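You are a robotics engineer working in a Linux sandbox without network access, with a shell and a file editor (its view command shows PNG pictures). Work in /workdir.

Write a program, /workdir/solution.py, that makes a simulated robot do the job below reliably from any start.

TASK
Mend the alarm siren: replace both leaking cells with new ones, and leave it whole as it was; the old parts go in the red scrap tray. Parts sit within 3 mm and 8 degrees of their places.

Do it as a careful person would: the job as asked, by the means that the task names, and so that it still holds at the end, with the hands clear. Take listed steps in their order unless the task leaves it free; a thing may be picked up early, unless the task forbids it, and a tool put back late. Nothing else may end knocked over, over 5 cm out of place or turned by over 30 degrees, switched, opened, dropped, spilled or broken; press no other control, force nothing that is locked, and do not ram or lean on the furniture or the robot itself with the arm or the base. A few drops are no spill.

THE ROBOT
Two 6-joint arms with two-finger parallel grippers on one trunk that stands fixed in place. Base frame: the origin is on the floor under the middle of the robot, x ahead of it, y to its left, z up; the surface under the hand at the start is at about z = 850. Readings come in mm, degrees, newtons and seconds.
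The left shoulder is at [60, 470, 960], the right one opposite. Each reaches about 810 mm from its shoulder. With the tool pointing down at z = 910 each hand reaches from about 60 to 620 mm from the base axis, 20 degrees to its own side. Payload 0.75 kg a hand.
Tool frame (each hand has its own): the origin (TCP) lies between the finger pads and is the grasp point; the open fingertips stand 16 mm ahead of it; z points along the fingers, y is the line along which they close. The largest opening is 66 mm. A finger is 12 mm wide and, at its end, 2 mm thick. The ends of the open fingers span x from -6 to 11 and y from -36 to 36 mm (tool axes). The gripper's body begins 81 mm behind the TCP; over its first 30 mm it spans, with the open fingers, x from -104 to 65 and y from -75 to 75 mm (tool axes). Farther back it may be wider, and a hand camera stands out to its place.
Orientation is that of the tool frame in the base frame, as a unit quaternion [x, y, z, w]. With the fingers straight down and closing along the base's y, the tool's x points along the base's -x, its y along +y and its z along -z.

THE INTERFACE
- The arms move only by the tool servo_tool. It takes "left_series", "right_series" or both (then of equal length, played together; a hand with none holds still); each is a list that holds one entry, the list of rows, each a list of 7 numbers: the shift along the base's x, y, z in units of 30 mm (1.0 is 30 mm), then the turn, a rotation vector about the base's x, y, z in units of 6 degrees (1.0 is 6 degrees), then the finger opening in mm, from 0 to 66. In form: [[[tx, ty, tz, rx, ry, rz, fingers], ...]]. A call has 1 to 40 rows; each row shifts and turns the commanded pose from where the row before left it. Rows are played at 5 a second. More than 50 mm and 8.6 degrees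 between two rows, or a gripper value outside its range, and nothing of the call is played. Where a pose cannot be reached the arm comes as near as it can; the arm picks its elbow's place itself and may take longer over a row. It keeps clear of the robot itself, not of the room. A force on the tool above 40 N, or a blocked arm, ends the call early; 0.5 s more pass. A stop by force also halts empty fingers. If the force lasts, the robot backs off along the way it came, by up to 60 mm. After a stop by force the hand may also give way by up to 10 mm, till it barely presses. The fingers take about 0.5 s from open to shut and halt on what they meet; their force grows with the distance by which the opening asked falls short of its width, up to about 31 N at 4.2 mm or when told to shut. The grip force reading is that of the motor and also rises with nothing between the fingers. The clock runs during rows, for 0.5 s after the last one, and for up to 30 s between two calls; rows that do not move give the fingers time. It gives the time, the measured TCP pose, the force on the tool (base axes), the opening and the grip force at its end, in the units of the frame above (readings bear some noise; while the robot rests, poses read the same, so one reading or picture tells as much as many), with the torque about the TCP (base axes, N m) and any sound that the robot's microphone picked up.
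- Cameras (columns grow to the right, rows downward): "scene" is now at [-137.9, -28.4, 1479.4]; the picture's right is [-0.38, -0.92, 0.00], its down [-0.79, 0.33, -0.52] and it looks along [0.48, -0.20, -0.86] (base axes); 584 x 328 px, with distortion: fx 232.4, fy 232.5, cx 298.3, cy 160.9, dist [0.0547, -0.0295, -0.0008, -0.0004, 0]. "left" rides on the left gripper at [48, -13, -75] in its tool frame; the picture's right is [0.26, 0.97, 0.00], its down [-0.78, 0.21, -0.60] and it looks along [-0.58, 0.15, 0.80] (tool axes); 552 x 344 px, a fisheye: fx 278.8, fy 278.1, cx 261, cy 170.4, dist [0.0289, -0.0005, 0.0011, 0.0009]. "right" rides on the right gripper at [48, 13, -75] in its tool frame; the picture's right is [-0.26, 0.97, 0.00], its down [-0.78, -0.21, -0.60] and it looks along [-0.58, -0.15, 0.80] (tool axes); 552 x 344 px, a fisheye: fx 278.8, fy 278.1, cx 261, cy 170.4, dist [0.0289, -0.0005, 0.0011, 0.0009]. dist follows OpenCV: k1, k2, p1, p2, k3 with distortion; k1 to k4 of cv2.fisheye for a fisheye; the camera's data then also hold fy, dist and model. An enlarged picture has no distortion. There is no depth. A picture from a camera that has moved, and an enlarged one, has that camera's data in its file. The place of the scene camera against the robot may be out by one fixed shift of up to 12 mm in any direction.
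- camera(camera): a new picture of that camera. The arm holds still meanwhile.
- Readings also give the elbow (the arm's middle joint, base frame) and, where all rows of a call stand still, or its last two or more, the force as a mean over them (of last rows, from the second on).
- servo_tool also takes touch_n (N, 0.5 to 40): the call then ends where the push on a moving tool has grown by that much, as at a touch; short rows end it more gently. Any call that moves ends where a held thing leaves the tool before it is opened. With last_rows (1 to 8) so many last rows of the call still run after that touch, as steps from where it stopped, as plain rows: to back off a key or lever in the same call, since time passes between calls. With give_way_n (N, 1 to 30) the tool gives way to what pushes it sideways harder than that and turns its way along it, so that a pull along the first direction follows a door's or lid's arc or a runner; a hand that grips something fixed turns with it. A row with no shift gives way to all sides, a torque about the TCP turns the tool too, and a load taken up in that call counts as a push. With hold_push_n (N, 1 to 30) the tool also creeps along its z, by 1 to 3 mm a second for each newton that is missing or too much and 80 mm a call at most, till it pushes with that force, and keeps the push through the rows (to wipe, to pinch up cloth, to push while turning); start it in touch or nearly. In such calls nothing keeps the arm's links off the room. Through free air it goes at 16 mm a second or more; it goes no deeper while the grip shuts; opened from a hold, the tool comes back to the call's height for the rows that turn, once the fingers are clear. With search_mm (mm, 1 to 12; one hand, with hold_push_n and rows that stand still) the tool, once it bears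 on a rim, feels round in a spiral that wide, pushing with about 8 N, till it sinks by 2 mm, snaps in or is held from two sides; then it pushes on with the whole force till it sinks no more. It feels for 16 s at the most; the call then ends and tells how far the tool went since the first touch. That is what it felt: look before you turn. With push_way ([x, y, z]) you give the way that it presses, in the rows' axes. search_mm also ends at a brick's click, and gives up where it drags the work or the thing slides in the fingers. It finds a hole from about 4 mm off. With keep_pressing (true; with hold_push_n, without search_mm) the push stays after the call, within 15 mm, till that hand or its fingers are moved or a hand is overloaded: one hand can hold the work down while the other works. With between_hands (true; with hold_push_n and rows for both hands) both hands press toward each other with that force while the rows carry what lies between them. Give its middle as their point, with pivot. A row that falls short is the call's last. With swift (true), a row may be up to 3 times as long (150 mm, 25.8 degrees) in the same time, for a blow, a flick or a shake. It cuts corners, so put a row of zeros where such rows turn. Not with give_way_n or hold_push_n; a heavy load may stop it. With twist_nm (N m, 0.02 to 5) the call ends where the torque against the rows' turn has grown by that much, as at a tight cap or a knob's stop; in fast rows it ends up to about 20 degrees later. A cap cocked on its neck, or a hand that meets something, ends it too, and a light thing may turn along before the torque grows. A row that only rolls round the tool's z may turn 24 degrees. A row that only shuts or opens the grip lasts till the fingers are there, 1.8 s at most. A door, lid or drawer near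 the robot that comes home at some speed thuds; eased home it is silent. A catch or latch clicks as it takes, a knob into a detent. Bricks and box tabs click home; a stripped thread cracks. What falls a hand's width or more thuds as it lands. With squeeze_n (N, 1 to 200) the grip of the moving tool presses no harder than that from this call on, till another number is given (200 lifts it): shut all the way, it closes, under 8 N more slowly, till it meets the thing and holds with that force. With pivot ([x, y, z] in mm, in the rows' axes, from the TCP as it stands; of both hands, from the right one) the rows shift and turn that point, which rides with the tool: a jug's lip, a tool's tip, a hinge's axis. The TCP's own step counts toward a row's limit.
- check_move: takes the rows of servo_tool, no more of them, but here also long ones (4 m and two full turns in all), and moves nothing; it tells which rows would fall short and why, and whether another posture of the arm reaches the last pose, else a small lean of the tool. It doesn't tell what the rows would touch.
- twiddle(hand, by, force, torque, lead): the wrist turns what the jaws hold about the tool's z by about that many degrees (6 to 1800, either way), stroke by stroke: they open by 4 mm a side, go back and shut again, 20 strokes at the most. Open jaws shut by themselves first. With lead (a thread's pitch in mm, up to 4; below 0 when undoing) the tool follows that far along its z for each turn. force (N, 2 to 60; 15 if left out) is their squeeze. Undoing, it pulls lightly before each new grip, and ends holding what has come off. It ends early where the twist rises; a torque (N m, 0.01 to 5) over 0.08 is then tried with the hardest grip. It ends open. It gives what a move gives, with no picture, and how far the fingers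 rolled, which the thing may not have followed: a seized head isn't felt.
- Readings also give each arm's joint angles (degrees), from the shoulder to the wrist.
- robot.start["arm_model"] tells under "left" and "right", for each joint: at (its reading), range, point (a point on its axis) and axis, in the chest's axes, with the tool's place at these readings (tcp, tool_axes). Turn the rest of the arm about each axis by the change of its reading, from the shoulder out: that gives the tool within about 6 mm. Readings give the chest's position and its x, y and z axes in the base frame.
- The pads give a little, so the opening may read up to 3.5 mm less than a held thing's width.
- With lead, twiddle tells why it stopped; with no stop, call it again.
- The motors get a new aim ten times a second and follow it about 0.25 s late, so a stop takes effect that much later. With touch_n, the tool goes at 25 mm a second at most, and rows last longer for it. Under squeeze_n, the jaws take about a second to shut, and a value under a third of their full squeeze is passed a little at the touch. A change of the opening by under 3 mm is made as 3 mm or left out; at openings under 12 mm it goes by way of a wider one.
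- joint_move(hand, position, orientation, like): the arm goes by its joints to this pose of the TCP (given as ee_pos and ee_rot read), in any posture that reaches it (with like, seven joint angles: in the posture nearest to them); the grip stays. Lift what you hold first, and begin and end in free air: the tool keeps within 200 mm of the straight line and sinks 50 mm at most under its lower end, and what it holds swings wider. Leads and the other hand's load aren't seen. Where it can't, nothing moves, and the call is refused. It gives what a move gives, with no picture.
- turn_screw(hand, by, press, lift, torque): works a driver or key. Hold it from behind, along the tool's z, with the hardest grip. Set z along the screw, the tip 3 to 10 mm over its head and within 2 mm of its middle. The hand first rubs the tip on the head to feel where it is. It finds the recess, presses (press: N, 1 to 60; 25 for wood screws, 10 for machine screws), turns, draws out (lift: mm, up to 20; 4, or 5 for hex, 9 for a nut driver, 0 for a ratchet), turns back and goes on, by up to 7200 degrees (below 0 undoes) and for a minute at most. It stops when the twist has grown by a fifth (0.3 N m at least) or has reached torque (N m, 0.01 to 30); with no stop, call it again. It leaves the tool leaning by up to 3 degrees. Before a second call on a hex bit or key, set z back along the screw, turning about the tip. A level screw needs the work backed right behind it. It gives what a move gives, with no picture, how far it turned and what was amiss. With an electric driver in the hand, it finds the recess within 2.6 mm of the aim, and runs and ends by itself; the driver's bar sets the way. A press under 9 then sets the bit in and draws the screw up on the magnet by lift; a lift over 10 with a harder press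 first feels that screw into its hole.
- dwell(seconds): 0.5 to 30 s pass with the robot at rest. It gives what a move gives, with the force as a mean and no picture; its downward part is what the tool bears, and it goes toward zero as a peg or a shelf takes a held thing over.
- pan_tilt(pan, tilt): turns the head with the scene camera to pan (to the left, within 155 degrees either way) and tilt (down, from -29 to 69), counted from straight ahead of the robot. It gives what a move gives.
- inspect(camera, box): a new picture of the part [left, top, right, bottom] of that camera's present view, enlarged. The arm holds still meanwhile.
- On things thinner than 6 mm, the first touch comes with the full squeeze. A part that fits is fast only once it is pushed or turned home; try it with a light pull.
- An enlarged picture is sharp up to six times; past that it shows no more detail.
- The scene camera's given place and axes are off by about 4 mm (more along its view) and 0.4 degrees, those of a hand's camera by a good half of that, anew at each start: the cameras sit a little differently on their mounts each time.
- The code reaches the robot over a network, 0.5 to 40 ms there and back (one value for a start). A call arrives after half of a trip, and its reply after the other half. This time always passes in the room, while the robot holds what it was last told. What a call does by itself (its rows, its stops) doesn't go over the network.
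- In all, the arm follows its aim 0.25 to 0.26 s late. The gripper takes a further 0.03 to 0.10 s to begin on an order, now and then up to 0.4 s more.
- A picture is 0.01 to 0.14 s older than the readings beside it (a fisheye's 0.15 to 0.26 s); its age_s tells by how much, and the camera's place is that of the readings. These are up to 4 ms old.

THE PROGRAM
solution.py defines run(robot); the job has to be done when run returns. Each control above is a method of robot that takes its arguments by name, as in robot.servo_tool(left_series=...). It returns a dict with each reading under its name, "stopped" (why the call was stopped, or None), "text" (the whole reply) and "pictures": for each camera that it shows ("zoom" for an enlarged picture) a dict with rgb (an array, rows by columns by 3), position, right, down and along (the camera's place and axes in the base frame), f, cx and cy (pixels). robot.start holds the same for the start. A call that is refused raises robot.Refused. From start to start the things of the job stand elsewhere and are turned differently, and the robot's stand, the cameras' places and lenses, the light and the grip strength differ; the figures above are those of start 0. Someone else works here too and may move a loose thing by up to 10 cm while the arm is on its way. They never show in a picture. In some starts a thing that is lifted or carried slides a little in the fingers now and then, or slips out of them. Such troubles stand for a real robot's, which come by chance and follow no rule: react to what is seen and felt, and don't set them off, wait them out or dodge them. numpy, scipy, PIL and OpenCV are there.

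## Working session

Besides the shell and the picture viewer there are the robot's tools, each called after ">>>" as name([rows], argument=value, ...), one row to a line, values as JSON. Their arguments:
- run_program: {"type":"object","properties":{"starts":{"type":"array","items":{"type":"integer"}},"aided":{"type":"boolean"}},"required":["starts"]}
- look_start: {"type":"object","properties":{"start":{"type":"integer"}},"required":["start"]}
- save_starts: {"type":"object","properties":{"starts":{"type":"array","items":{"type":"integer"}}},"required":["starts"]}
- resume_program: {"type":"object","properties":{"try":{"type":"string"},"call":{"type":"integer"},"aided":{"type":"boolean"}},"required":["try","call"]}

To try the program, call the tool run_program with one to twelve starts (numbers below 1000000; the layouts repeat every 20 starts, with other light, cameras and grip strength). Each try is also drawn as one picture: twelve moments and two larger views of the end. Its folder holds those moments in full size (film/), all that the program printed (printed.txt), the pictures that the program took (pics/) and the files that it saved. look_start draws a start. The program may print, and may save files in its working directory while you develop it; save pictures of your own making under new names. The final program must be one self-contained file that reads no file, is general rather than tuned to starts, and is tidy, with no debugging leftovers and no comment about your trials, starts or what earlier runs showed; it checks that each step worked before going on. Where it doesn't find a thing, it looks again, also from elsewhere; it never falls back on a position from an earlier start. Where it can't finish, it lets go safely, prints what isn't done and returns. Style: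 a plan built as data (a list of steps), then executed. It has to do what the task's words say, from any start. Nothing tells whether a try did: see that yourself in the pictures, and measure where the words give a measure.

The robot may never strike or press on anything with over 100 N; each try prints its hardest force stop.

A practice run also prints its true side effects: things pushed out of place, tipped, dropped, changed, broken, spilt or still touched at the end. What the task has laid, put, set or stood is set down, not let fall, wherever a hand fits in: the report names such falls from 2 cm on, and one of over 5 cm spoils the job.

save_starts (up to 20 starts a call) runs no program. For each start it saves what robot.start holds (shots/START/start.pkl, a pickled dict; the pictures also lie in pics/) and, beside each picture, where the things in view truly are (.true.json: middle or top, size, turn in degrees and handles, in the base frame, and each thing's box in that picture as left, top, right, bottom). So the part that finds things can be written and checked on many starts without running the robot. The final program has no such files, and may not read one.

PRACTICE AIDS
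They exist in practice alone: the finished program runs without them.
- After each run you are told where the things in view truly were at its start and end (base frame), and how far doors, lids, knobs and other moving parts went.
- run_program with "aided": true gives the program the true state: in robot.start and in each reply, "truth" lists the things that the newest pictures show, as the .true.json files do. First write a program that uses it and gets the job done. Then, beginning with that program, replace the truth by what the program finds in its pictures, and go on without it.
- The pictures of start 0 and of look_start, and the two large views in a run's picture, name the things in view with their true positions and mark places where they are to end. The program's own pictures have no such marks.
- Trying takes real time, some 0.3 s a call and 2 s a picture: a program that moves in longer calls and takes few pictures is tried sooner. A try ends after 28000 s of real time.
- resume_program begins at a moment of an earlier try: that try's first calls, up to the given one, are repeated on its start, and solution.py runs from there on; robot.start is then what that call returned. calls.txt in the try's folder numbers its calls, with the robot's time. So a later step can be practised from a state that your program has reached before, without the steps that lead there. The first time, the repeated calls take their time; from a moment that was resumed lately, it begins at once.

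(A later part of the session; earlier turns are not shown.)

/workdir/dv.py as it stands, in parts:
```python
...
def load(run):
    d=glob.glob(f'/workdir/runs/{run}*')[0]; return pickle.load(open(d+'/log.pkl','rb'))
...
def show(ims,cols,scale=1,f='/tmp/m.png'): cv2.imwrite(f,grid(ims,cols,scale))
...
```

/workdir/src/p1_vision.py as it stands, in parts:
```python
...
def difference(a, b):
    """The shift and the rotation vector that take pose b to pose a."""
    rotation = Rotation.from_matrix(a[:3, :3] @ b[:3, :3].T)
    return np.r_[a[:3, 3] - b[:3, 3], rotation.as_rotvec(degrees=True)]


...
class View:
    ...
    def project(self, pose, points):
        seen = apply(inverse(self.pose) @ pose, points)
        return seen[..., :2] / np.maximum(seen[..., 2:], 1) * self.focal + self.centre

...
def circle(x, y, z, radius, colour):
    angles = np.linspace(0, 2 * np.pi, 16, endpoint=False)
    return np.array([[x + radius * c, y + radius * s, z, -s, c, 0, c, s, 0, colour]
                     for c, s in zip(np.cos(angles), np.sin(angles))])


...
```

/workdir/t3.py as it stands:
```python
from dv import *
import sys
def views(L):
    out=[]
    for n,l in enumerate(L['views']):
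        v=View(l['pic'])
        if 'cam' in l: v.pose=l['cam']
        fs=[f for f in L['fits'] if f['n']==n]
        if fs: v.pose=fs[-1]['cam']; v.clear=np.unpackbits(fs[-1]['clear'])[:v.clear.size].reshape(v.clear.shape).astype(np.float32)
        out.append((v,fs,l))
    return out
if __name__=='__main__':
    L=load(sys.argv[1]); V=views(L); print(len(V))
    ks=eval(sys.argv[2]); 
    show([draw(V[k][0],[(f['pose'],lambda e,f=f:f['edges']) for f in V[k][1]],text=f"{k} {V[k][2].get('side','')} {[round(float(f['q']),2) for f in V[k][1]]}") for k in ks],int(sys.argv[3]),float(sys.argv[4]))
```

View /tmp/m.png

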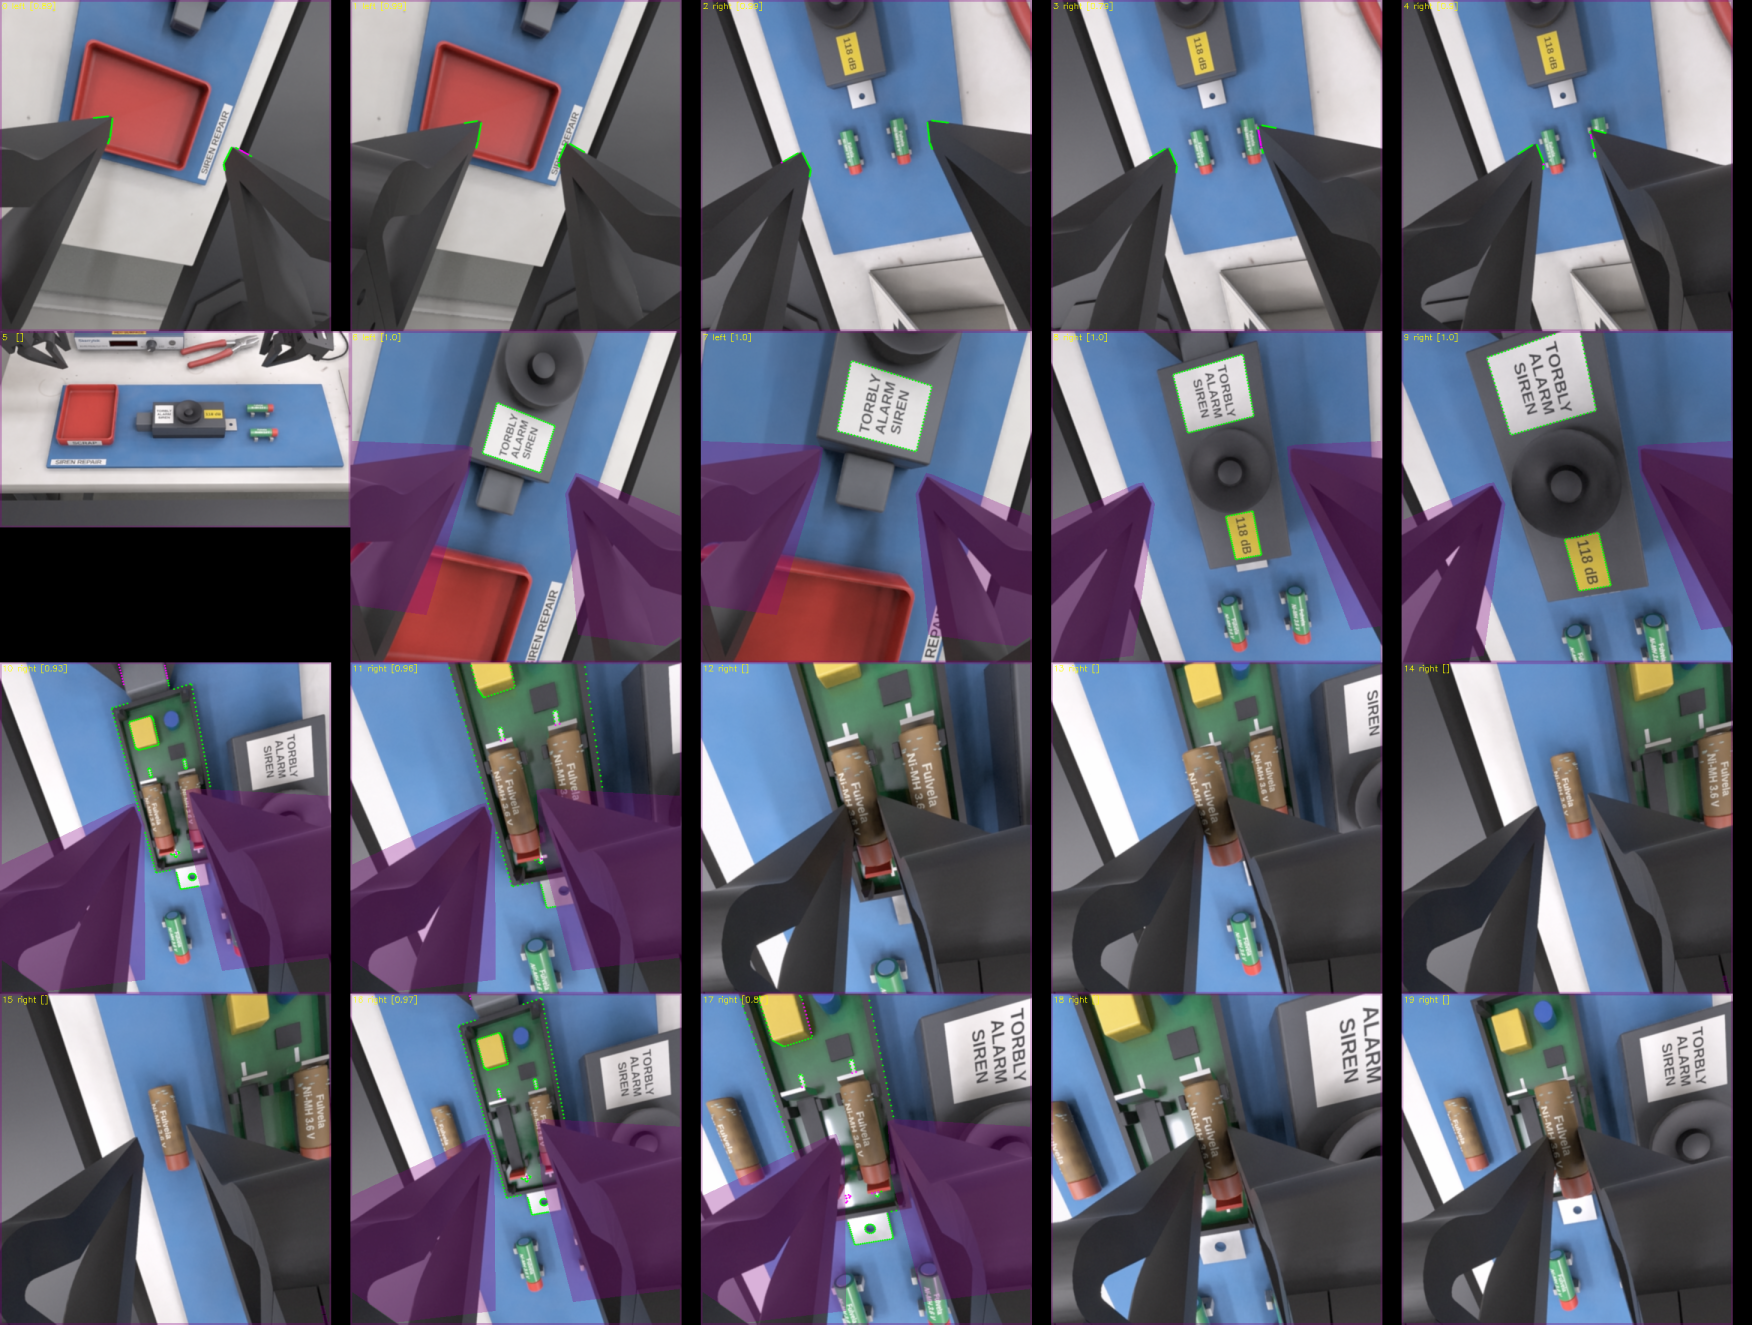

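```bash
cd /workdir; python t3.py 012 'range(22,47)' 5 .6
```

```text
47
```

View /tmp/m.png

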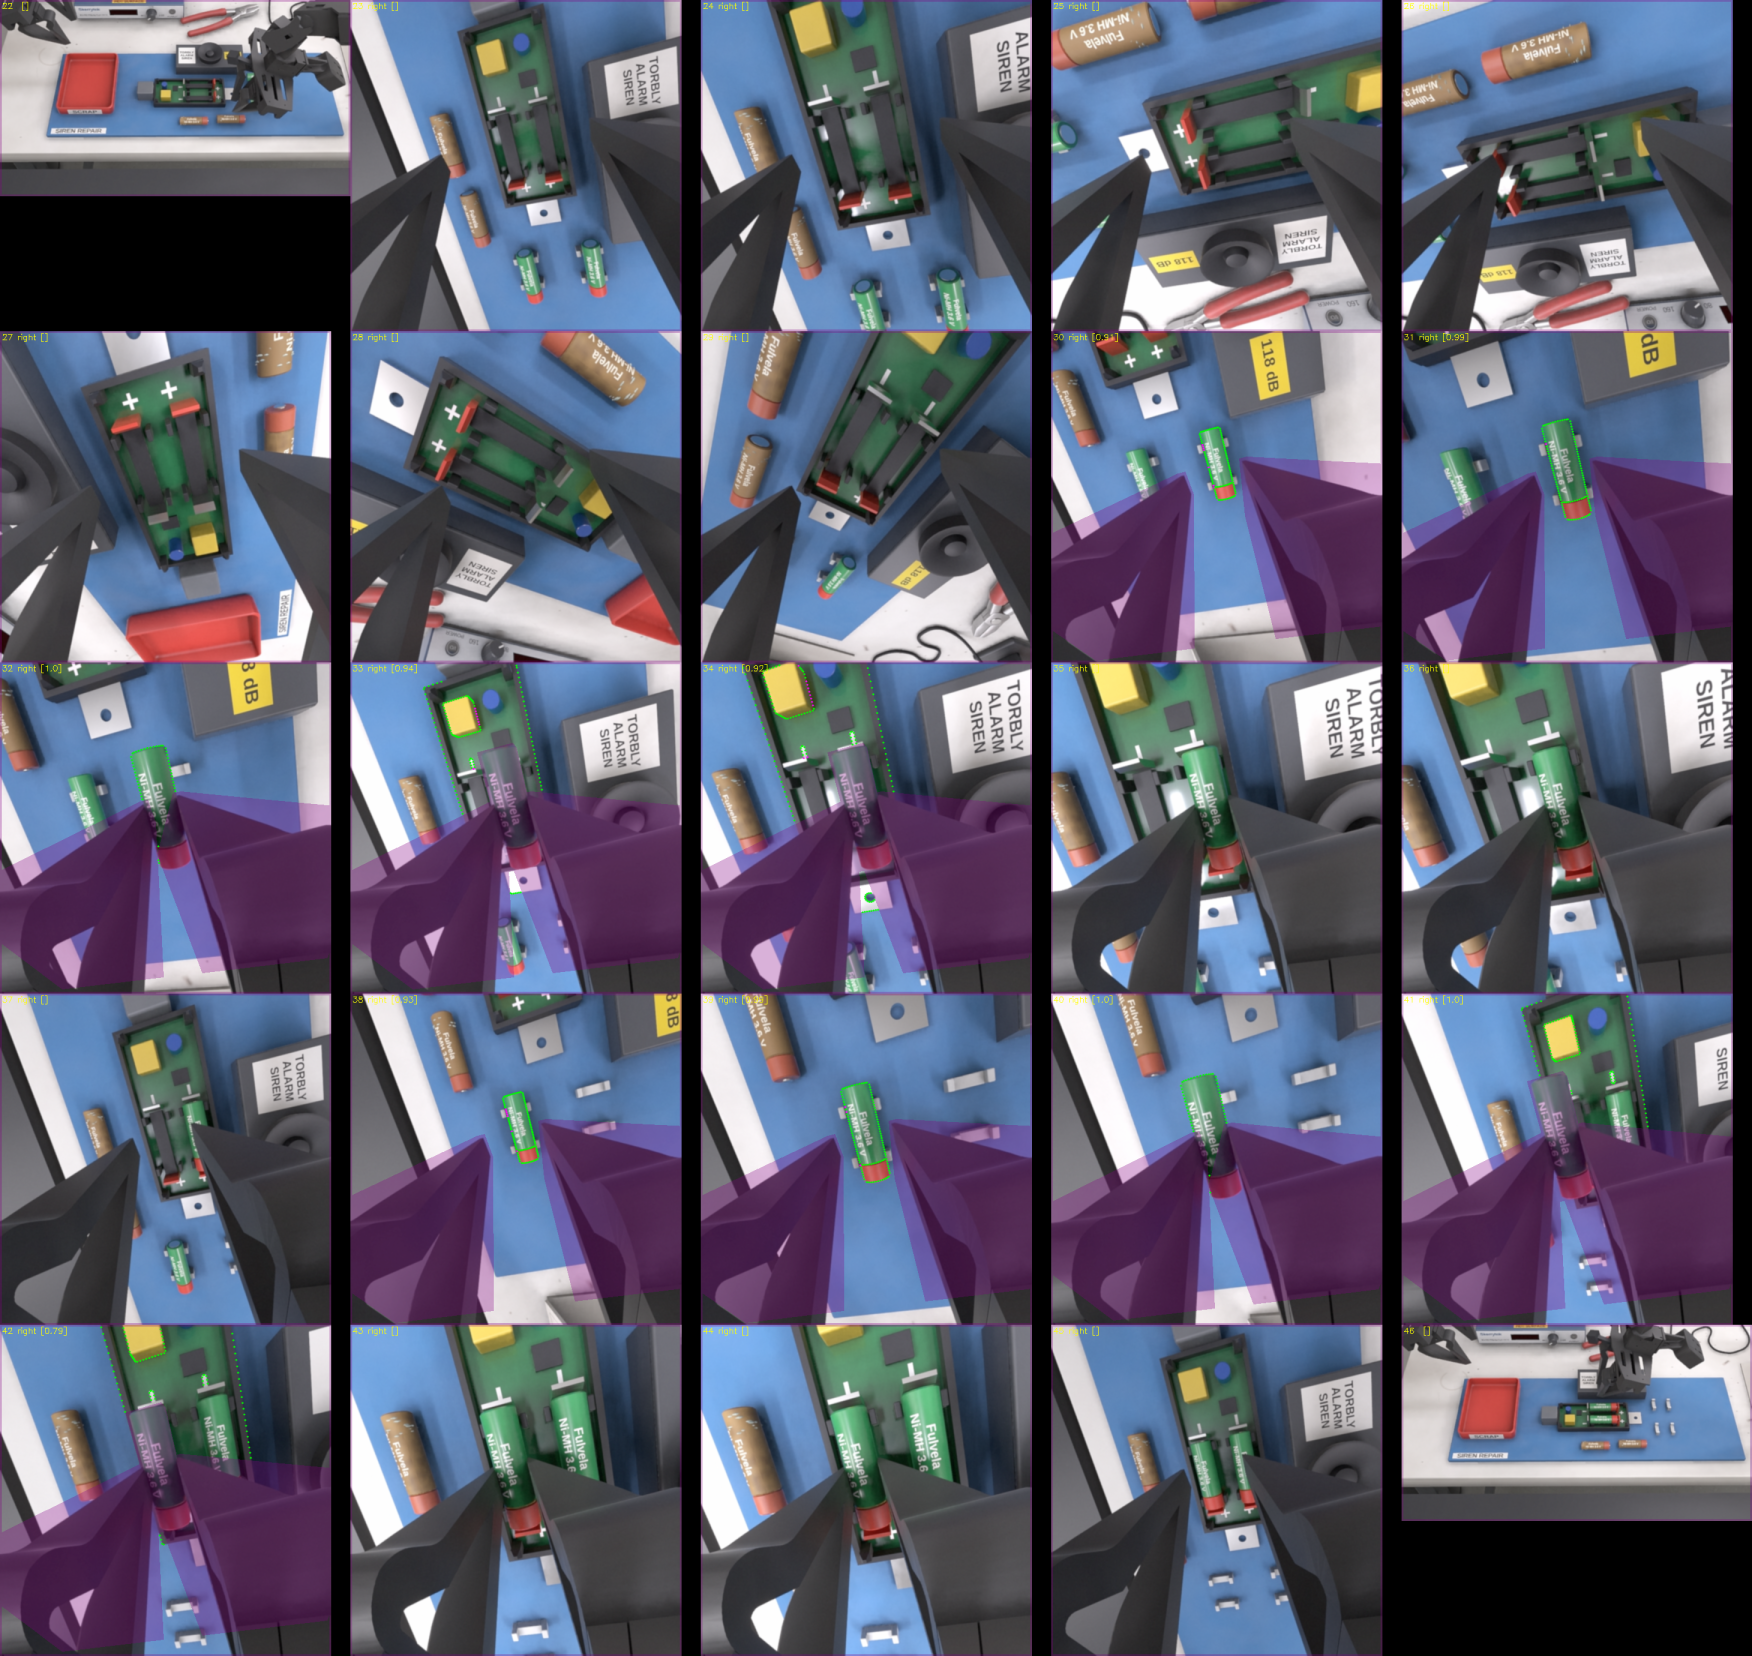

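```bash
cd /workdir; cat > t4.py <<'E'
from dv import *
import sys
L=load(sys.argv[1]); side=sys.argv[2]; a,b=int(sys.argv[3]),int(sys.argv[4])
np.set_printoptions(formatter={'float':lambda x:f'{x:6.2f}'})
for i,m in enumerate([m for m in L['moves'] if m['side']==side][a:b]):
    print(f"{i+a:3d} {str(m['push']):>4}",'ask',np.clip(m['want']-m['before'],-9,9),'went',np.clip(m['angles']-m['before'],-9,9),'lead',m['aim']-m['angles'],'err',difference(m['pose'],m['goal'])[:3])
E
python t4.py 012 right 0 200 | cut -c1-210 | sed -n '1,200p' | awk 'NR<30||NR>62'
```

```text
  0 None ask [  3.96   0.23   9.00   9.00  -9.00   9.00] went [  4.54   0.71   9.00   9.00  -9.00   9.00] lead [ -0.24  -1.08   1.38   1.77  -1.92  -1.12] err [ -0.60  -1.43   0.96]
  1 None ask [  9.00   9.00  -9.00  -0.63  -9.00   8.72] went [  9.00   9.00  -7.91  -0.77  -9.00   8.87] lead [ -0.35  -0.11  -0.33   1.71  -1.11  -1.27] err [ -2.30  -2.83 -10.84]
  2 None ask [ -0.61   3.68   0.78   1.22  -3.05  -0.77] went [ -0.76   3.67   0.33   1.25  -2.89  -0.59] lead [ -0.89  -0.10   0.53   1.82  -1.27  -1.95] err [  2.03   0.93   2.57]
  3 None ask [  0.14   0.01   0.45  -0.03  -0.16  -0.18] went [  0.23   0.08   0.10  -0.15  -0.20   0.09] lead [ -0.35  -0.18   0.69   1.97  -1.16  -2.05] err [  0.73   1.73   1.37]
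  4 None ask [ -0.09  -0.07   0.35   0.11   0.05  -0.27] went [ -0.13   0.01   0.14   0.04  -0.14  -0.02] lead [ -0.95  -1.38   0.76   1.93  -1.02  -2.03] err [  1.53   0.93   0.57]
  5 None ask [  0.05  -0.08   0.21   0.07   0.18  -0.25] went [ -0.05   0.04   0.08  -0.05   0.70  -0.03] lead [ -0.91  -1.47   0.80   1.98  -1.40  -1.99] err [  0.03  -1.47  -0.83]
  6 None ask [  0.09  -0.12   0.12   0.13  -0.52  -0.22] went [  0.02  -0.11   0.16  -0.02  -0.39  -0.03] lead [ -0.22  -1.44   0.72   2.00  -1.61  -1.97] err [  0.43  -1.07  -0.53]
  7 None ask [  0.07  -0.01  -0.04   0.14  -0.13  -0.20] went [  0.02  -0.00  -0.02  -0.01   0.01   0.02] lead [ -0.19  -1.43   0.73   2.01  -1.63  -1.99] err [  0.33  -0.97  -0.43]
  8 None ask [  0.02   2.02   1.78   1.10  -3.59  -1.67] went [  0.00   1.68   1.53   0.91  -3.43  -1.46] lead [ -0.20   0.11   0.99   2.02  -1.72  -2.10] err [  1.18   0.67   4.17]
  9 None ask [  0.02   0.34   0.25   0.18  -0.16  -0.22] went [  0.05   0.24   0.38  -0.08  -0.74   0.18] lead [ -0.24   0.08   0.76   2.20  -1.15  -2.27] err [  1.38   0.57   0.47]
 10 None ask [ -0.03   0.10  -0.13   0.26   0.57  -0.39] went [  0.01   0.20  -0.02   0.06   0.62   0.04] lead [ -0.25  -0.06   0.31   2.30  -1.13  -2.44] err [ -0.42  -0.83  -1.53]
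 11    2 ask [  0.00  -0.08  -0.08  -0.03   0.15   0.05] went [ -0.06   0.03  -0.05   0.18   0.14  -0.22] lead [ -0.15  -1.34   0.32   2.11  -1.10  -2.09] err [ -0.10  -0.10  -1.00]
 12    4 ask [  0.06  -0.12  -0.03  -0.22   0.01   0.27] went [  0.12  -0.01  -0.11  -0.36   0.20   0.43] lead [ -0.27  -1.33   0.43   2.16  -1.30  -2.52] err [ -0.40  -0.20  -0.70]
 13    6 ask [ -0.05  -0.11   0.09   0.14  -0.19  -0.15] went [ -0.21  -0.80   0.03   0.17  -0.25  -0.24] lead [ -0.74  -0.53   0.81   1.99  -1.35  -2.27] err [  1.90   0.40   6.40]
 14 None ask [  0.15  -2.44  -3.90  -1.26   6.92   2.26] went [  0.13  -2.20  -3.29  -1.33   7.04   2.11] lead [ -0.22  -1.46  -0.26   2.08  -1.23  -1.61] err [ -1.80  -3.10  -5.70]
 15 None ask [ -9.00   3.18  -6.35   2.19   4.41  -9.00] went [ -9.00   3.29  -6.94   2.32   4.78  -9.00] lead [ -0.93  -0.28   0.34   2.13  -1.60  -2.49] err [  0.48   1.67   2.27]
 16 None ask [ -0.04   3.23   5.16   1.22  -7.94  -2.97] went [ -0.03   2.97   4.90   1.54  -8.25  -3.29] lead [ -0.90  -0.03   1.00   1.85  -1.59  -2.17] err [  1.58   2.57   4.17]
 17 None ask [ -0.01   0.25   0.27  -0.32   0.31   0.32] went [ -0.03   0.06   0.77  -0.14  -0.01  -0.07] lead [ -0.87   0.06   0.50   1.60  -0.97  -1.28] err [ -1.02  -0.83  -0.73]
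 18    0 ask [  0.02   0.92   0.13   0.10  -0.98  -0.11] went [ -0.06   0.70   0.35   0.03  -1.09   0.29] lead [ -0.81   0.20   0.45   1.56  -1.29  -1.57] err [  0.38  -1.03   0.77]
 19 None ask [  0.08  -4.26  -6.34  -1.73   9.00   2.98] went [ -0.02  -4.26  -5.74  -1.75   9.00   2.86] lead [ -0.18  -1.22  -0.29   1.70  -1.04  -1.31] err [ -1.12  -2.43  -3.43]
 20 None ask [  9.00  -6.59   6.80  -1.84  -2.99   9.00] went [  9.00  -6.17   5.73  -1.75  -2.91   9.00] lead [ -0.46  -1.64   1.17   1.59  -1.42  -1.21] err [  0.78   5.07   2.67]
 21 None ask [  0.75   0.54   9.00   1.05  -9.00  -1.72] went [  0.32   0.54   9.00   0.80  -9.00  -1.43] lead [ -0.02  -0.44   1.38   2.08  -1.40  -2.00] err [  4.22  -1.39   1.01]
 22 None ask [  0.43   0.00   0.21   0.25  -0.01  -0.29] went [  0.17  -0.07   0.61   0.22  -0.23  -0.03] lead [  0.06  -0.37   0.98   2.00  -1.17  -1.97] err [  1.12  -2.39  -1.49]
 23 None ask [  0.26   0.07  -0.40   0.03   0.22  -0.26] went [  0.32   0.04  -0.04  -0.05   0.44   0.07] lead [ -0.10  -0.41   0.39   2.05  -1.32  -2.04] err [ -1.98  -1.99  -1.89]
 24 None ask [ -0.06   0.03  -0.36   0.08  -0.22  -0.33] went [ -0.11  -0.00   0.00   0.07  -0.07  -0.40] lead [ -0.71  -0.40   0.17   1.99  -1.69  -1.82] err [ -1.18  -2.19  -1.79]
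 25 None ask [  0.05   0.04  -0.36   0.01  -0.16   0.07] went [  0.02   0.04  -0.13  -0.05  -0.73   0.06] lead [ -0.73  -0.44   0.08   2.03  -1.06  -1.87] err [  0.92   0.11  -0.89]
 26 None ask [  0.02   0.00  -0.23   0.05   0.57   0.01] went [ -0.02  -0.04   0.07   0.00   0.42   0.10] lead [ -0.71  -0.40  -0.13   2.03  -0.84  -1.98] err [ -0.18  -1.29  -1.29]
 27 None ask [  0.02   0.34   0.49   0.43  -1.01  -0.58] went [  0.02   0.02  -0.05   0.16  -0.76  -0.32] lead [ -0.73  -0.10   0.94   2.26  -1.44  -2.11] err [  1.96   1.67   5.30]
 28 None ask [  0.01   0.32   0.55   0.27  -0.25  -0.26] went [ -0.01   0.10   0.47   0.24  -0.36   0.08] lead [ -0.72  -0.01   0.80   2.19  -1.23  -2.19] err [  0.86   0.67   2.30]
 62 None ask [ -0.09   0.63  -0.77   0.48   0.17  -0.38] went [  0.03   0.54  -0.06  -0.07   0.21   0.13] lead [ -1.20   0.60  -0.58   2.85  -1.07  -3.06] err [ -2.50  -4.20  -3.35]
 63 None ask [ -0.11   0.09  -0.72   0.55  -0.04  -0.51] went [ -0.03   0.24  -0.82   0.30   0.44   0.06] lead [ -1.25   0.42  -0.19   2.89  -1.51  -3.42] err [ -1.10  -0.80  -0.95]
 64   -1 ask [ -0.09   0.77   0.67   0.80  -1.87  -1.28] went [ -0.17   0.91   0.27   0.92  -1.85  -1.33] lead [ -1.11   0.33   0.57   2.66  -1.38  -3.14] err [  1.60   1.80   1.05]
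 65 None ask [  0.05  -4.41  -2.98  -2.68   7.40   3.33] went [ -0.11  -4.52  -2.75  -2.30   7.31   3.00] lead [ -1.02  -0.61  -0.46   2.20  -0.96  -2.36] err [ -0.20  -0.70  -0.15]
 66 None ask [ -1.55   9.00  -9.00  -2.68   9.00   3.07] went [ -1.78   9.00  -9.00  -1.94   9.00   2.26] lead [ -0.98  -0.12  -0.51   1.62  -0.56  -1.56] err [  0.49   0.77  -6.06]
 67 None ask [ -0.41   1.81   7.14   1.10  -8.91  -2.95] went [ -0.54   1.84   5.88   1.16  -8.11  -2.85] lead [ -0.95  -0.16   1.15   2.05  -1.67  -2.48] err [  2.99   3.17   6.24]
 68 None ask [  4.44   7.94  -9.00  -9.00   9.00  -9.00] went [  3.91   7.10  -9.00  -9.00   9.00  -9.00] lead [  0.21   0.69  -1.64   0.17   0.70  -0.62] err [ -3.21  -2.51  -4.83]
 69 None ask [  4.34   3.90  -7.60  -1.52   4.13   5.62] went [  4.67   4.00  -7.70  -1.78   4.22   5.59] lead [ -0.12   0.59  -1.54   0.43   0.60  -0.09] err [ -1.71   0.99  -0.43]
 70 None ask [ -3.36  -1.12   1.84   0.04  -0.74  -9.00] went [ -4.38  -0.57   0.73   1.61   0.46  -9.00] lead [  0.22  -1.16  -0.03  -1.18  -0.87   0.40] err [  3.19  -1.11   1.17]
 71 None ask [  1.01  -0.56   1.12  -1.53  -1.20   9.00] went [  1.37  -0.50   1.08  -0.70  -2.01   9.00] lead [  0.55  -1.01  -0.43  -0.51   0.47   0.70] err [ -3.31   5.69  -0.33]
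 72 None ask [ -0.35  -0.35  -0.44  -0.80   1.55   9.00] went [  0.19  -0.68  -0.51  -1.99   2.07   9.00] lead [ -0.53  -0.63  -0.78   1.11  -0.10  -0.19] err [ -1.11  -0.81   3.17]
 73 None ask [ -9.00  -9.00   9.00   9.00  -9.00   9.00] went [ -9.00  -9.00   9.00   9.00  -9.00   9.00] lead [ -0.98  -1.22   1.27   1.97  -1.14  -1.79] err [  2.39   4.27   4.44]
 74 None ask [ -0.14   3.34   5.35   2.90  -8.06  -4.44] went [ -0.12   3.27   5.94   2.85  -8.58  -4.60] lead [ -1.00   0.05   0.69   2.02  -0.63  -2.12] err [ -1.12  -1.38  -2.32]
 75 None ask [ -0.02   0.07  -0.59   0.06   0.52   0.17] went [ -0.00   0.04  -0.06  -0.20   0.83   0.16] lead [ -0.99   0.09  -0.24   2.22  -0.64  -2.28] err [ -3.22  -2.88  -2.72]
 76 None ask [ -0.02   0.04  -0.53   0.25  -0.31   0.01] went [ -0.03  -0.01  -0.31   0.20  -0.35  -0.07] lead [ -0.97   0.09  -0.25   2.06  -0.77  -2.21] err [ -0.72  -0.88  -0.82]
 77 None ask [  0.01   0.04  -0.22   0.06   0.05   0.08] went [ -0.04   0.04  -0.29  -0.02   0.13   0.03] lead [ -0.93   0.05  -0.09   2.07  -0.90  -2.24] err [  0.38  -0.28   0.28]
 78 None ask [  0.06   0.80   0.76   0.52  -1.46  -0.71] went [  0.29   0.48   0.49  -0.01  -1.55   0.09] lead [ -0.53   0.40   0.56   2.57  -0.69  -2.93] err [  1.37   1.30   3.31]
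 79 None ask [ -0.22   0.32   0.28   0.53   0.09  -0.80] went [ -0.23   0.39  -0.09   0.41   0.24  -0.64] lead [ -1.12   0.20   0.81   2.47  -0.93  -2.77] err [  1.37   0.80   1.21]
 80 None ask [  0.00  -0.06   0.36   0.12  -0.15  -0.16] went [ -0.03  -0.14   0.23   0.11   0.04   0.06] lead [ -1.09  -0.90   0.80   2.36  -0.97  -2.83] err [  0.27   0.10   1.11]
 81 None ask [  0.03   1.53   1.15   0.79  -2.50  -1.41] went [ -0.04   1.32   1.31   0.77  -2.37  -1.08] lead [ -1.06   0.48   0.58   2.45  -0.86  -3.04] err [ -0.63  -1.00   0.61]
 82 None ask [  0.07   0.21  -0.16   0.02  -0.13  -0.33] went [  0.01   0.30   0.10   0.14  -0.35  -0.36] lead [ -0.38   0.30  -0.01   2.30  -0.51  -2.88] err [ -0.53  -0.80  -1.79]
 83 None ask [  0.06  -0.10  -0.26  -0.12   0.22   0.03] went [  0.13   0.07  -0.51  -0.14   0.80  -0.09] lead [ -0.47  -1.03   0.34   2.45  -1.09  -2.79] err [ -1.13   0.30  -0.19]
 84 None ask [ -0.07  -0.17   0.25   0.02  -0.58   0.12] went [ -0.04  -0.01  -0.02   0.18  -0.66  -0.17] lead [ -1.16  -1.12   0.90   2.27  -1.08  -2.62] err [  1.07   1.50   0.31]
 85 None ask [ -0.03  -0.16   0.27  -0.16   0.08   0.28] went [ -0.12  -0.16   0.22  -0.11  -0.43  -0.05] lead [ -1.03  -1.06   0.85   2.19  -0.65  -2.57] err [  2.27   0.50   0.41]
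 86 None ask [  0.09  -0.00   0.05  -0.05   0.50   0.33] went [  0.06  -0.23   0.26  -0.00  -0.04   0.05] lead [ -0.43  -0.83   0.59   2.19  -0.26  -2.11] err [  1.07   0.10   0.81]
 87 None ask [ -0.04  -3.95  -3.90  -2.45   7.38   3.93] went [  0.03  -4.17  -3.20  -2.03   7.48   3.51] lead [ -0.54  -0.84  -0.27   1.78  -0.58  -1.81] err [ -4.23  -1.10  -1.79]
 88 None ask [  9.00   9.00  -9.00  -4.85   5.13   9.00] went [  9.00   9.00  -9.00  -4.57   5.97   9.00] lead [  0.08  -0.21   0.14   1.67  -1.42  -1.11] err [  2.19  -2.53  -2.86]
 89 None ask [ -0.36   0.64   5.82   1.55  -7.11  -2.85] went [ -0.29   0.76   5.20   1.25  -7.07  -2.23] lead [ -0.67  -0.32   1.16   2.17  -1.76  -2.23] err [  2.06   2.15   2.24]
 90 None ask [ -0.07  -0.12   0.62   0.30  -0.04  -0.62] went [  0.01  -0.04   1.00   0.18  -0.67  -0.36] lead [ -0.73  -1.55   0.79   2.18  -1.09  -2.24] err [ -0.04  -0.05  -2.36]
 91 None ask [ -0.08  -0.07  -0.37   0.12   0.63  -0.26] went [ -0.02  -0.19   0.10  -0.01   0.09   0.01] lead [ -0.76  -1.40   0.07   2.19  -0.92  -2.25] err [ -0.34  -0.65  -1.36]
 92 None ask [ -0.06   0.12  -0.47   0.14   0.54  -0.27] went [  0.00   0.25  -0.27   0.11   0.61  -0.05] lead [ -0.80  -0.38   0.05   2.09  -1.21  -2.20] err [ -1.34  -0.85  -2.26]
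 93 None ask [ -0.06  -0.13  -0.20   0.03  -0.07  -0.22] went [  0.01  -0.20  -0.09  -0.02  -0.29  -0.06] lead [ -0.85  -1.45   0.02   2.10  -0.92  -2.14] err [ -0.24   0.35   0.14]
 94 None ask [ -0.12   0.39   0.29   0.53  -0.41  -0.76] went [ -0.01   0.20   0.24   0.24  -0.91  -0.06] lead [ -0.93  -0.10   0.52   2.41  -0.98  -2.84] err [  1.32   1.44   1.95]
 95 None ask [ -0.11   0.18   0.05   0.28   0.50  -0.70] went [ -0.01   0.14   0.02   0.32   0.59  -0.44] lead [ -0.99  -0.12   0.50   2.26  -0.96  -2.82] err [ -0.88   0.54   0.55]
 96 None ask [ -0.10   0.05   0.03  -0.04  -0.08  -0.26] went [  0.01  -0.01   0.06  -0.02  -0.05   0.09] lead [ -1.06  -0.11   0.44   2.28  -0.91  -2.91] err [ -0.98   0.44   0.35]
 97 None ask [ -0.11   0.06  -0.02  -0.02  -0.04  -0.35] went [ -0.01  -0.03   0.10   0.04  -0.03  -0.21] lead [ -1.11  -0.08   0.35   2.24  -0.88  -2.85] err [ -1.18   0.14   0.15]
 98 None ask [ -0.10   0.09  -0.12  -0.06  -0.00  -0.14] went [ -0.13   0.15  -0.02   0.35   0.06  -0.48] lead [ -1.04  -0.19  -0.00   1.89  -0.94  -2.37] err [ -1.08   0.04  -0.75]
 99 None ask [  0.03  -0.05  -0.10  -0.41  -0.06   0.35] went [  0.06  -0.02  -0.03  -0.43   0.04   0.13] lead [ -1.10  -0.17  -0.03   2.10  -0.98  -2.08] err [ -0.68  -0.46  -0.75]
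100    0 ask [ -0.03   0.28   0.26   0.16  -0.72  -0.02] went [ -0.23   0.28  -0.07   0.51  -0.88  -0.07] lead [ -0.86  -0.17   0.72   1.94  -1.07  -2.00] err [  2.42   1.44   2.25]
101    0 ask [  0.21   0.25   0.57  -0.24  -0.30  -0.12] went [  0.05   0.16   0.29  -0.04  -0.58   0.02] lead [ -0.22  -0.08   0.67   1.88  -0.95  -2.03] err [  2.52   1.54   2.65]
102    0 ask [  0.15   0.34   0.51  -0.09  -0.18  -0.33] went [  0.06   0.34   0.10  -0.13  -0.23  -0.70] lead [ -0.28  -0.17   0.80   2.01  -1.18  -2.30] err [  2.32   1.34   2.25]
103    0 ask [  0.09   0.25   0.63   0.15  -0.40   0.19] went [ -0.07   0.11  -0.06   0.17  -0.03  -0.18] lead [ -0.21  -0.04   1.09   2.26  -1.61  -2.12] err [  2.72   1.54   4.75]
104    0 ask [  0.17   0.39   0.91   0.09  -0.83   0.18] went [  0.07   0.20   0.06  -0.25  -0.42   0.28] lead [ -0.27   0.02   1.24   2.52  -1.64  -2.40] err [  3.42   1.84   5.75]
105   -3 ask [  0.10   0.19   0.85   0.34  -0.41  -0.10] went [  0.03  -0.11   0.43   0.21  -0.56  -0.04] lead [ -0.31   0.13   0.81   2.42  -1.08  -2.36] err [  2.82   1.84   4.85]
106   -6 ask [  0.07   0.30   0.41   0.13   0.15  -0.06] went [  0.23   0.39   0.25   0.07  -0.33   0.07] lead [ -0.54  -0.26   0.56   2.35  -0.75  -2.43] err [  0.72   2.34   0.45]
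107   -9 ask [ -0.16  -0.08   0.16   0.06   0.48  -0.13] went [ -0.02   0.01   0.05  -0.12   0.19  -0.10] lead [ -1.19  -1.47   0.50   2.47  -0.64  -2.32] err [  0.42   1.34  -0.15]
108  -12 ask [ -0.14  -0.09   0.11   0.18   0.29  -0.03] went [ -0.11   0.03   0.03   0.13   0.43  -0.05] lead [ -1.08  -1.50   0.47   2.34  -1.06  -2.28] err [ -0.28  -0.06  -0.75]
109  -15 ask [ -0.03  -0.12   0.07   0.06  -0.13   0.02] went [  0.04   0.03   0.10  -0.12  -0.14   0.07] lead [ -1.12  -1.52   0.37   2.47  -0.92  -2.35] err [ -0.38  -0.26  -1.55]
110    0 ask [  0.00  -0.00   0.00  -0.00  -0.00   0.00] went [ -0.27   0.11  -0.20   0.42   0.50  -0.26] lead [ -0.85  -1.63   0.57   2.04  -1.42  -2.09] err [  0.50  -0.80   0.20]
111 None ask [  0.35  -2.59  -2.09  -1.26   3.77   1.87] went [  0.10  -2.39  -2.36  -0.84   4.13   1.22] lead [ -0.13  -1.57   0.27   1.67  -1.29  -1.52] err [  0.82  -0.16  -0.05]
112 None ask [  2.61  -2.93  -3.78  -2.71   5.94   6.11] went [  2.51  -2.72  -4.08  -2.25   5.87   5.26] lead [ -0.13  -1.70   0.46   1.38  -1.22  -0.93] err [  0.69   1.76   0.37]
113 None ask [ -9.00  -9.00   9.00   3.19  -6.73  -9.00] went [ -9.00  -9.00   9.00   2.76  -6.81  -9.00] lead [ -1.27  -1.03   1.47   2.19  -1.44  -2.62] err [  1.29   3.36   6.87]
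114 None ask [ -0.22   5.03   4.31   2.65  -7.53  -4.92] went [ -0.34   4.93   5.05   2.26  -8.24  -4.34] lead [ -1.16   0.26   0.73   2.40  -0.73  -3.20] err [ -0.07  -3.16  -3.11]
115 None ask [  0.11   0.09  -0.74   0.39   0.71  -0.58] went [ -0.00   0.13  -0.31   0.53   1.24  -1.28] lead [ -0.41   0.23  -0.10   2.11  -0.96  -2.50] err [ -3.17  -2.96  -2.51]
116 None ask [  0.12  -0.04  -0.43  -0.14  -0.53   0.70] went [  0.20   0.05  -0.17  -0.26  -0.65   1.03] lead [ -0.54   0.18  -0.19   2.37  -0.92  -2.60] err [ -1.17  -0.86  -1.91]
117 None ask [ -0.09  -0.09  -0.26   0.12   0.12  -0.32] went [ -0.08  -0.39  -0.21   0.04   0.07  -0.26] lead [ -1.20  -0.65  -0.14   2.33  -1.00  -3.03] err [  0.23  -0.06   1.69]
118 None ask [  0.08   1.09   0.68   0.55  -1.41  -0.62] went [  0.20   0.75   0.38   0.23  -1.27  -0.19] lead [ -0.64   0.77   0.58   2.49  -1.11  -3.44] err [  1.00   1.17   3.39]
119 None ask [ -0.12   0.34   0.30   0.32  -0.14  -0.43] went [ -0.02   0.47   0.10   0.00   0.07  -0.41] lead [ -1.38   0.50   0.66   2.68  -1.18  -3.28] err [ -0.00   0.17  -0.21]
120 None ask [ -0.11   1.50   1.26   1.30  -2.73  -1.40] went [ -0.16   1.36   1.14   1.00  -2.55  -1.28] lead [ -1.28   0.69   0.71   2.86  -1.23  -3.40] err [  0.80  -0.43   1.19]
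121 None ask [  0.03  -4.59  -3.88  -2.64   8.01   3.91] went [ -0.26  -5.04  -3.14  -2.40   8.11   3.70] lead [ -1.04  -0.11  -0.49   2.30  -0.96  -2.64] err [ -2.10  -3.63  -0.81]
122 None ask [  9.00   9.00  -9.00  -4.71   6.72   9.00] went [  9.00   9.00  -9.00  -4.55   6.56   9.00] lead [ -0.50   0.03  -0.51   2.23  -0.80  -1.89] err [  0.59  -0.24  -8.73]
123 None ask [ -1.00  -0.56   6.68   1.38  -7.50  -4.07] went [ -1.14  -0.30   5.74   1.45  -7.34  -3.63] lead [ -1.04  -1.42   0.83   2.37  -1.26  -2.83] err [  3.48   3.09   3.06]
124 None ask [  0.14  -0.26   0.94  -0.06  -0.17  -0.44] went [  0.10  -0.17   1.12   0.40  -0.51  -0.87] lead [ -0.37  -1.41   0.65   1.97  -0.91  -2.39] err [ -0.32   0.59  -1.14]
125 None ask [  0.04  -0.09  -0.18  -0.46   0.35   0.43] went [  0.04   0.01  -0.08  -0.33   0.62   0.31] lead [ -0.41  -1.47   0.22   2.06  -1.02  -1.95] err [ -1.32  -0.91  -1.44]
126 None ask [ -0.00  -0.09  -0.10  -0.13  -0.27   0.12] went [  0.01  -0.34   0.15   0.08  -0.40   0.09] lead [ -0.42  -1.18   0.01   1.98  -1.08  -2.04] err [ -0.82  -0.21   0.86]
127 None ask [ -0.01   0.25  -0.25  -0.22   0.13   0.03] went [  0.11   0.08  -0.14  -0.46   0.05   0.21] lead [ -0.53   0.08   0.00   2.36  -1.13  -2.25] err [ -0.42  -0.11   0.66]
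128 None ask [ -0.32   0.62   0.18   1.02  -0.49  -1.01] went [ -0.10   0.72  -0.01   0.77  -0.20  -0.64] lead [ -1.28  -0.09   0.63   2.70  -1.42  -2.87] err [ -1.21   0.60  -0.18]
129 None ask [ -0.22  -0.10   0.19   0.24  -0.28  -0.38] went [ -0.21   0.06  -0.00   0.49  -0.14  -0.26] lead [ -1.21  -1.41   0.75   2.36  -1.44  -2.83] err [ -0.31   0.90  -0.18]
130 None ask [ -0.01  -0.16   0.19  -0.25  -0.14  -0.11] went [ -0.15  -0.13  -0.02   0.04  -0.13  -0.34] lead [ -1.05  -1.37   0.89   1.97  -1.31  -2.50] err [  1.19   0.80   1.12]
131 None ask [  0.14  -0.03   0.21  -0.28  -0.01   0.22] went [ -0.00  -0.16   0.42  -0.20  -0.46  -0.14] lead [ -0.38  -1.21   0.59   2.01  -0.85  -2.35] err [  1.39  -0.30   0.32]
132 None ask [  0.15   0.13  -0.21  -0.08   0.45   0.37] went [  0.30  -0.06   0.05  -0.39   0.27   0.56] lead [ -0.59   0.04   0.02   2.40  -0.91  -2.48] err [ -0.81  -0.50   0.12]
133 None ask [ -0.15   0.20  -0.26   0.31   0.18  -0.19] went [ -0.16   0.22  -0.03   0.05   0.20  -0.11] lead [ -1.20  -0.06  -0.10   2.49  -1.01  -2.37] err [ -0.31  -1.60  -1.58]
134    0 ask [  0.01   0.32   0.09   0.42  -0.66  -0.34] went [  0.05   0.28  -0.11   0.02  -0.56   0.20] lead [ -1.25  -0.01   0.59   2.79  -1.40  -3.44] err [  0.89   0.20   1.12]
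135    0 ask [ -0.04   0.30   0.44   0.53  -0.57  -0.73] went [ -0.04   0.26   0.12   0.43  -0.55  -0.56] lead [ -1.21  -0.01   0.70   2.48  -1.32  -3.07] err [  1.19   1.30   2.02]
136    0 ask [ -0.01   0.31   0.54   0.22  -0.49  -0.36] went [  0.02   0.40  -0.07   0.08  -0.32  -0.11] lead [ -1.23  -0.14   1.00   2.53  -1.47  -3.15] err [  1.69   2.20   2.42]
137    0 ask [ -0.03   0.18   0.83   0.27  -0.64  -0.45] went [ -0.12   0.13   0.03   0.08  -0.23  -0.21] lead [ -1.11   0.00   1.19   2.59  -1.70  -3.14] err [  2.79   2.10   4.42]
138    0 ask [  0.09   0.33   1.02   0.33  -0.87  -0.43] went [  0.20   0.07   0.55   0.13  -0.63  -0.20] lead [ -0.63   0.20   0.85   2.58  -1.54  -3.13] err [  0.79   2.00   4.32]
139   -3 ask [ -0.11   0.25   0.47   0.19  -0.24  -0.23] went [ -0.10   0.12   0.13   0.38  -0.23  -0.23] lead [ -1.20   0.08   0.72   2.20  -1.31  -2.91] err [  0.89   2.00   3.02]
140   -6 ask [ -0.00   0.13   0.33  -0.19  -0.02  -0.01] went [ -0.00   0.29   0.28  -0.13  -0.42  -0.21] lead [ -1.20  -0.21   0.44   2.14  -0.90  -2.70] err [  0.99   1.10  -0.68]
141   -9 ask [ -0.00  -0.16   0.06  -0.06   0.40   0.20] went [ -0.02   0.05  -0.08  -0.01   0.14   0.01] lead [ -1.19  -1.46   0.52   2.14  -0.74  -2.71] err [  0.99   1.00  -0.78]
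142  -12 ask [  0.01  -0.21   0.13  -0.05   0.26   0.19] went [  0.04  -0.04   0.07  -0.16  -0.04   0.12] lead [ -1.22  -1.42   0.45   2.30  -0.70  -2.83] err [  0.89   0.70  -0.88]
143    0 ask [  0.00   0.00  -0.00  -0.00   0.00   0.00] went [ -0.11  -0.14   0.09  -0.02   0.77  -0.07] lead [ -1.12  -1.28   0.36   2.32  -1.47  -2.77] err [ -1.40  -2.50   0.10]
144 None ask [  0.17  -2.56  -2.44  -1.08   3.99   2.15] went [  0.18  -2.18  -2.80  -1.05   3.91   1.86] lead [ -0.53  -1.64   0.34   2.15  -0.91  -2.10] err [  1.09   1.60  -1.08]
145 None ask [ -0.57   0.05  -8.77  -1.86   9.00   2.62] went [ -0.89   0.43  -8.58  -1.08   8.90   1.48] lead [ -0.88  -0.66   0.01   1.40  -0.70  -1.08] err [  0.60  -0.18  -3.52]
```

```bash
cd /workdir; cat > t5.py <<'E'
from dv import *
import sys
for side in('right','left'):
  M=[m for r in sys.argv[1:] for m in load(r)['moves'] if m['side']==side]
  for j in range(6):
    d=[];same=[]
    prev=None
    for m in M:
        went=(m['angles']-m['before']); big=abs(went[[0,1,2]]).max()>7 or abs(went).max()>15
        if big: prev=None
        if m['push'] is not None: continue
        if abs(went[j])>.15 and np.sign(went[j])==np.sign((m['want']-m['before'])[j]):
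            cur=(np.sign(went[j]),(m['aim']-m['angles'])[j],abs(went[j]))
            if prev:
                if prev[0]!=cur[0]: d.append((cur[1]-prev[1])*cur[0]/2)
                else: same.append(cur[1]-prev[1])
            prev=cur
    if d: print(side,j,'half',np.mean(d).round(2),np.std(d).round(2),len(d),'noise',(np.std(same)/1.41).round(2) if same else None,len(same))
E
python t5.py 012; cat > t6.py <<'E'
from t3 import *
L=load('012'); V=views(L); ims=[]
for k in(2,4,32,1,19,35):
    v,fs,l=V[k]; im=(255*(l['pic']['rgb'][:,:,::-1]/255.)**.55).astype(np.uint8)
    tool=fs[-1]['pose'] if k<5 else l['pose']
    for s in(-1,1):
        for back in range(0,61,10):
            for x,c in((-5-.1*back,(0,255,0)),(-5-.2*back,(0,0,255)),(-5,(255,255,0))):
                cv2.circle(im,tuple(v.project(tool,[x,s*l['gap']/2,16-back]).round().astype(int).tolist()),2,c,-1)
            cv2.circle(im,tuple(v.project(tool,[5+.2*back,s*(l['gap']/2+1.6+.44*back),16-back]).round().astype(int).tolist()),2,(255,0,255),-1)
    ims.append(im)
show(ims,3,1)
E
python t6.py
```

```text
right 0 half 0.29 0.04 15 noise 0.11 11
right 1 half 0.63 0.13 26 noise 0.13 24
right 2 half 0.37 0.18 27 noise 0.24 27
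right 3 half 0.12 0.11 21 noise 0.18 30
right 4 half 0.04 0.16 40 noise 0.23 25
right 5 half 0.26 0.17 25 noise 0.25 26
left 1 half 0.73 0.14 3 noise 0.03 3
left 2 half 0.57 0.07 2 noise 0.37 4
left 3 half -0.29 0.0 1 noise 0.37 4
left 4 half -0.01 0.0 1 noise 0.03 2
left 5 half 0.05 0.3 3 noise 0.21 2
```

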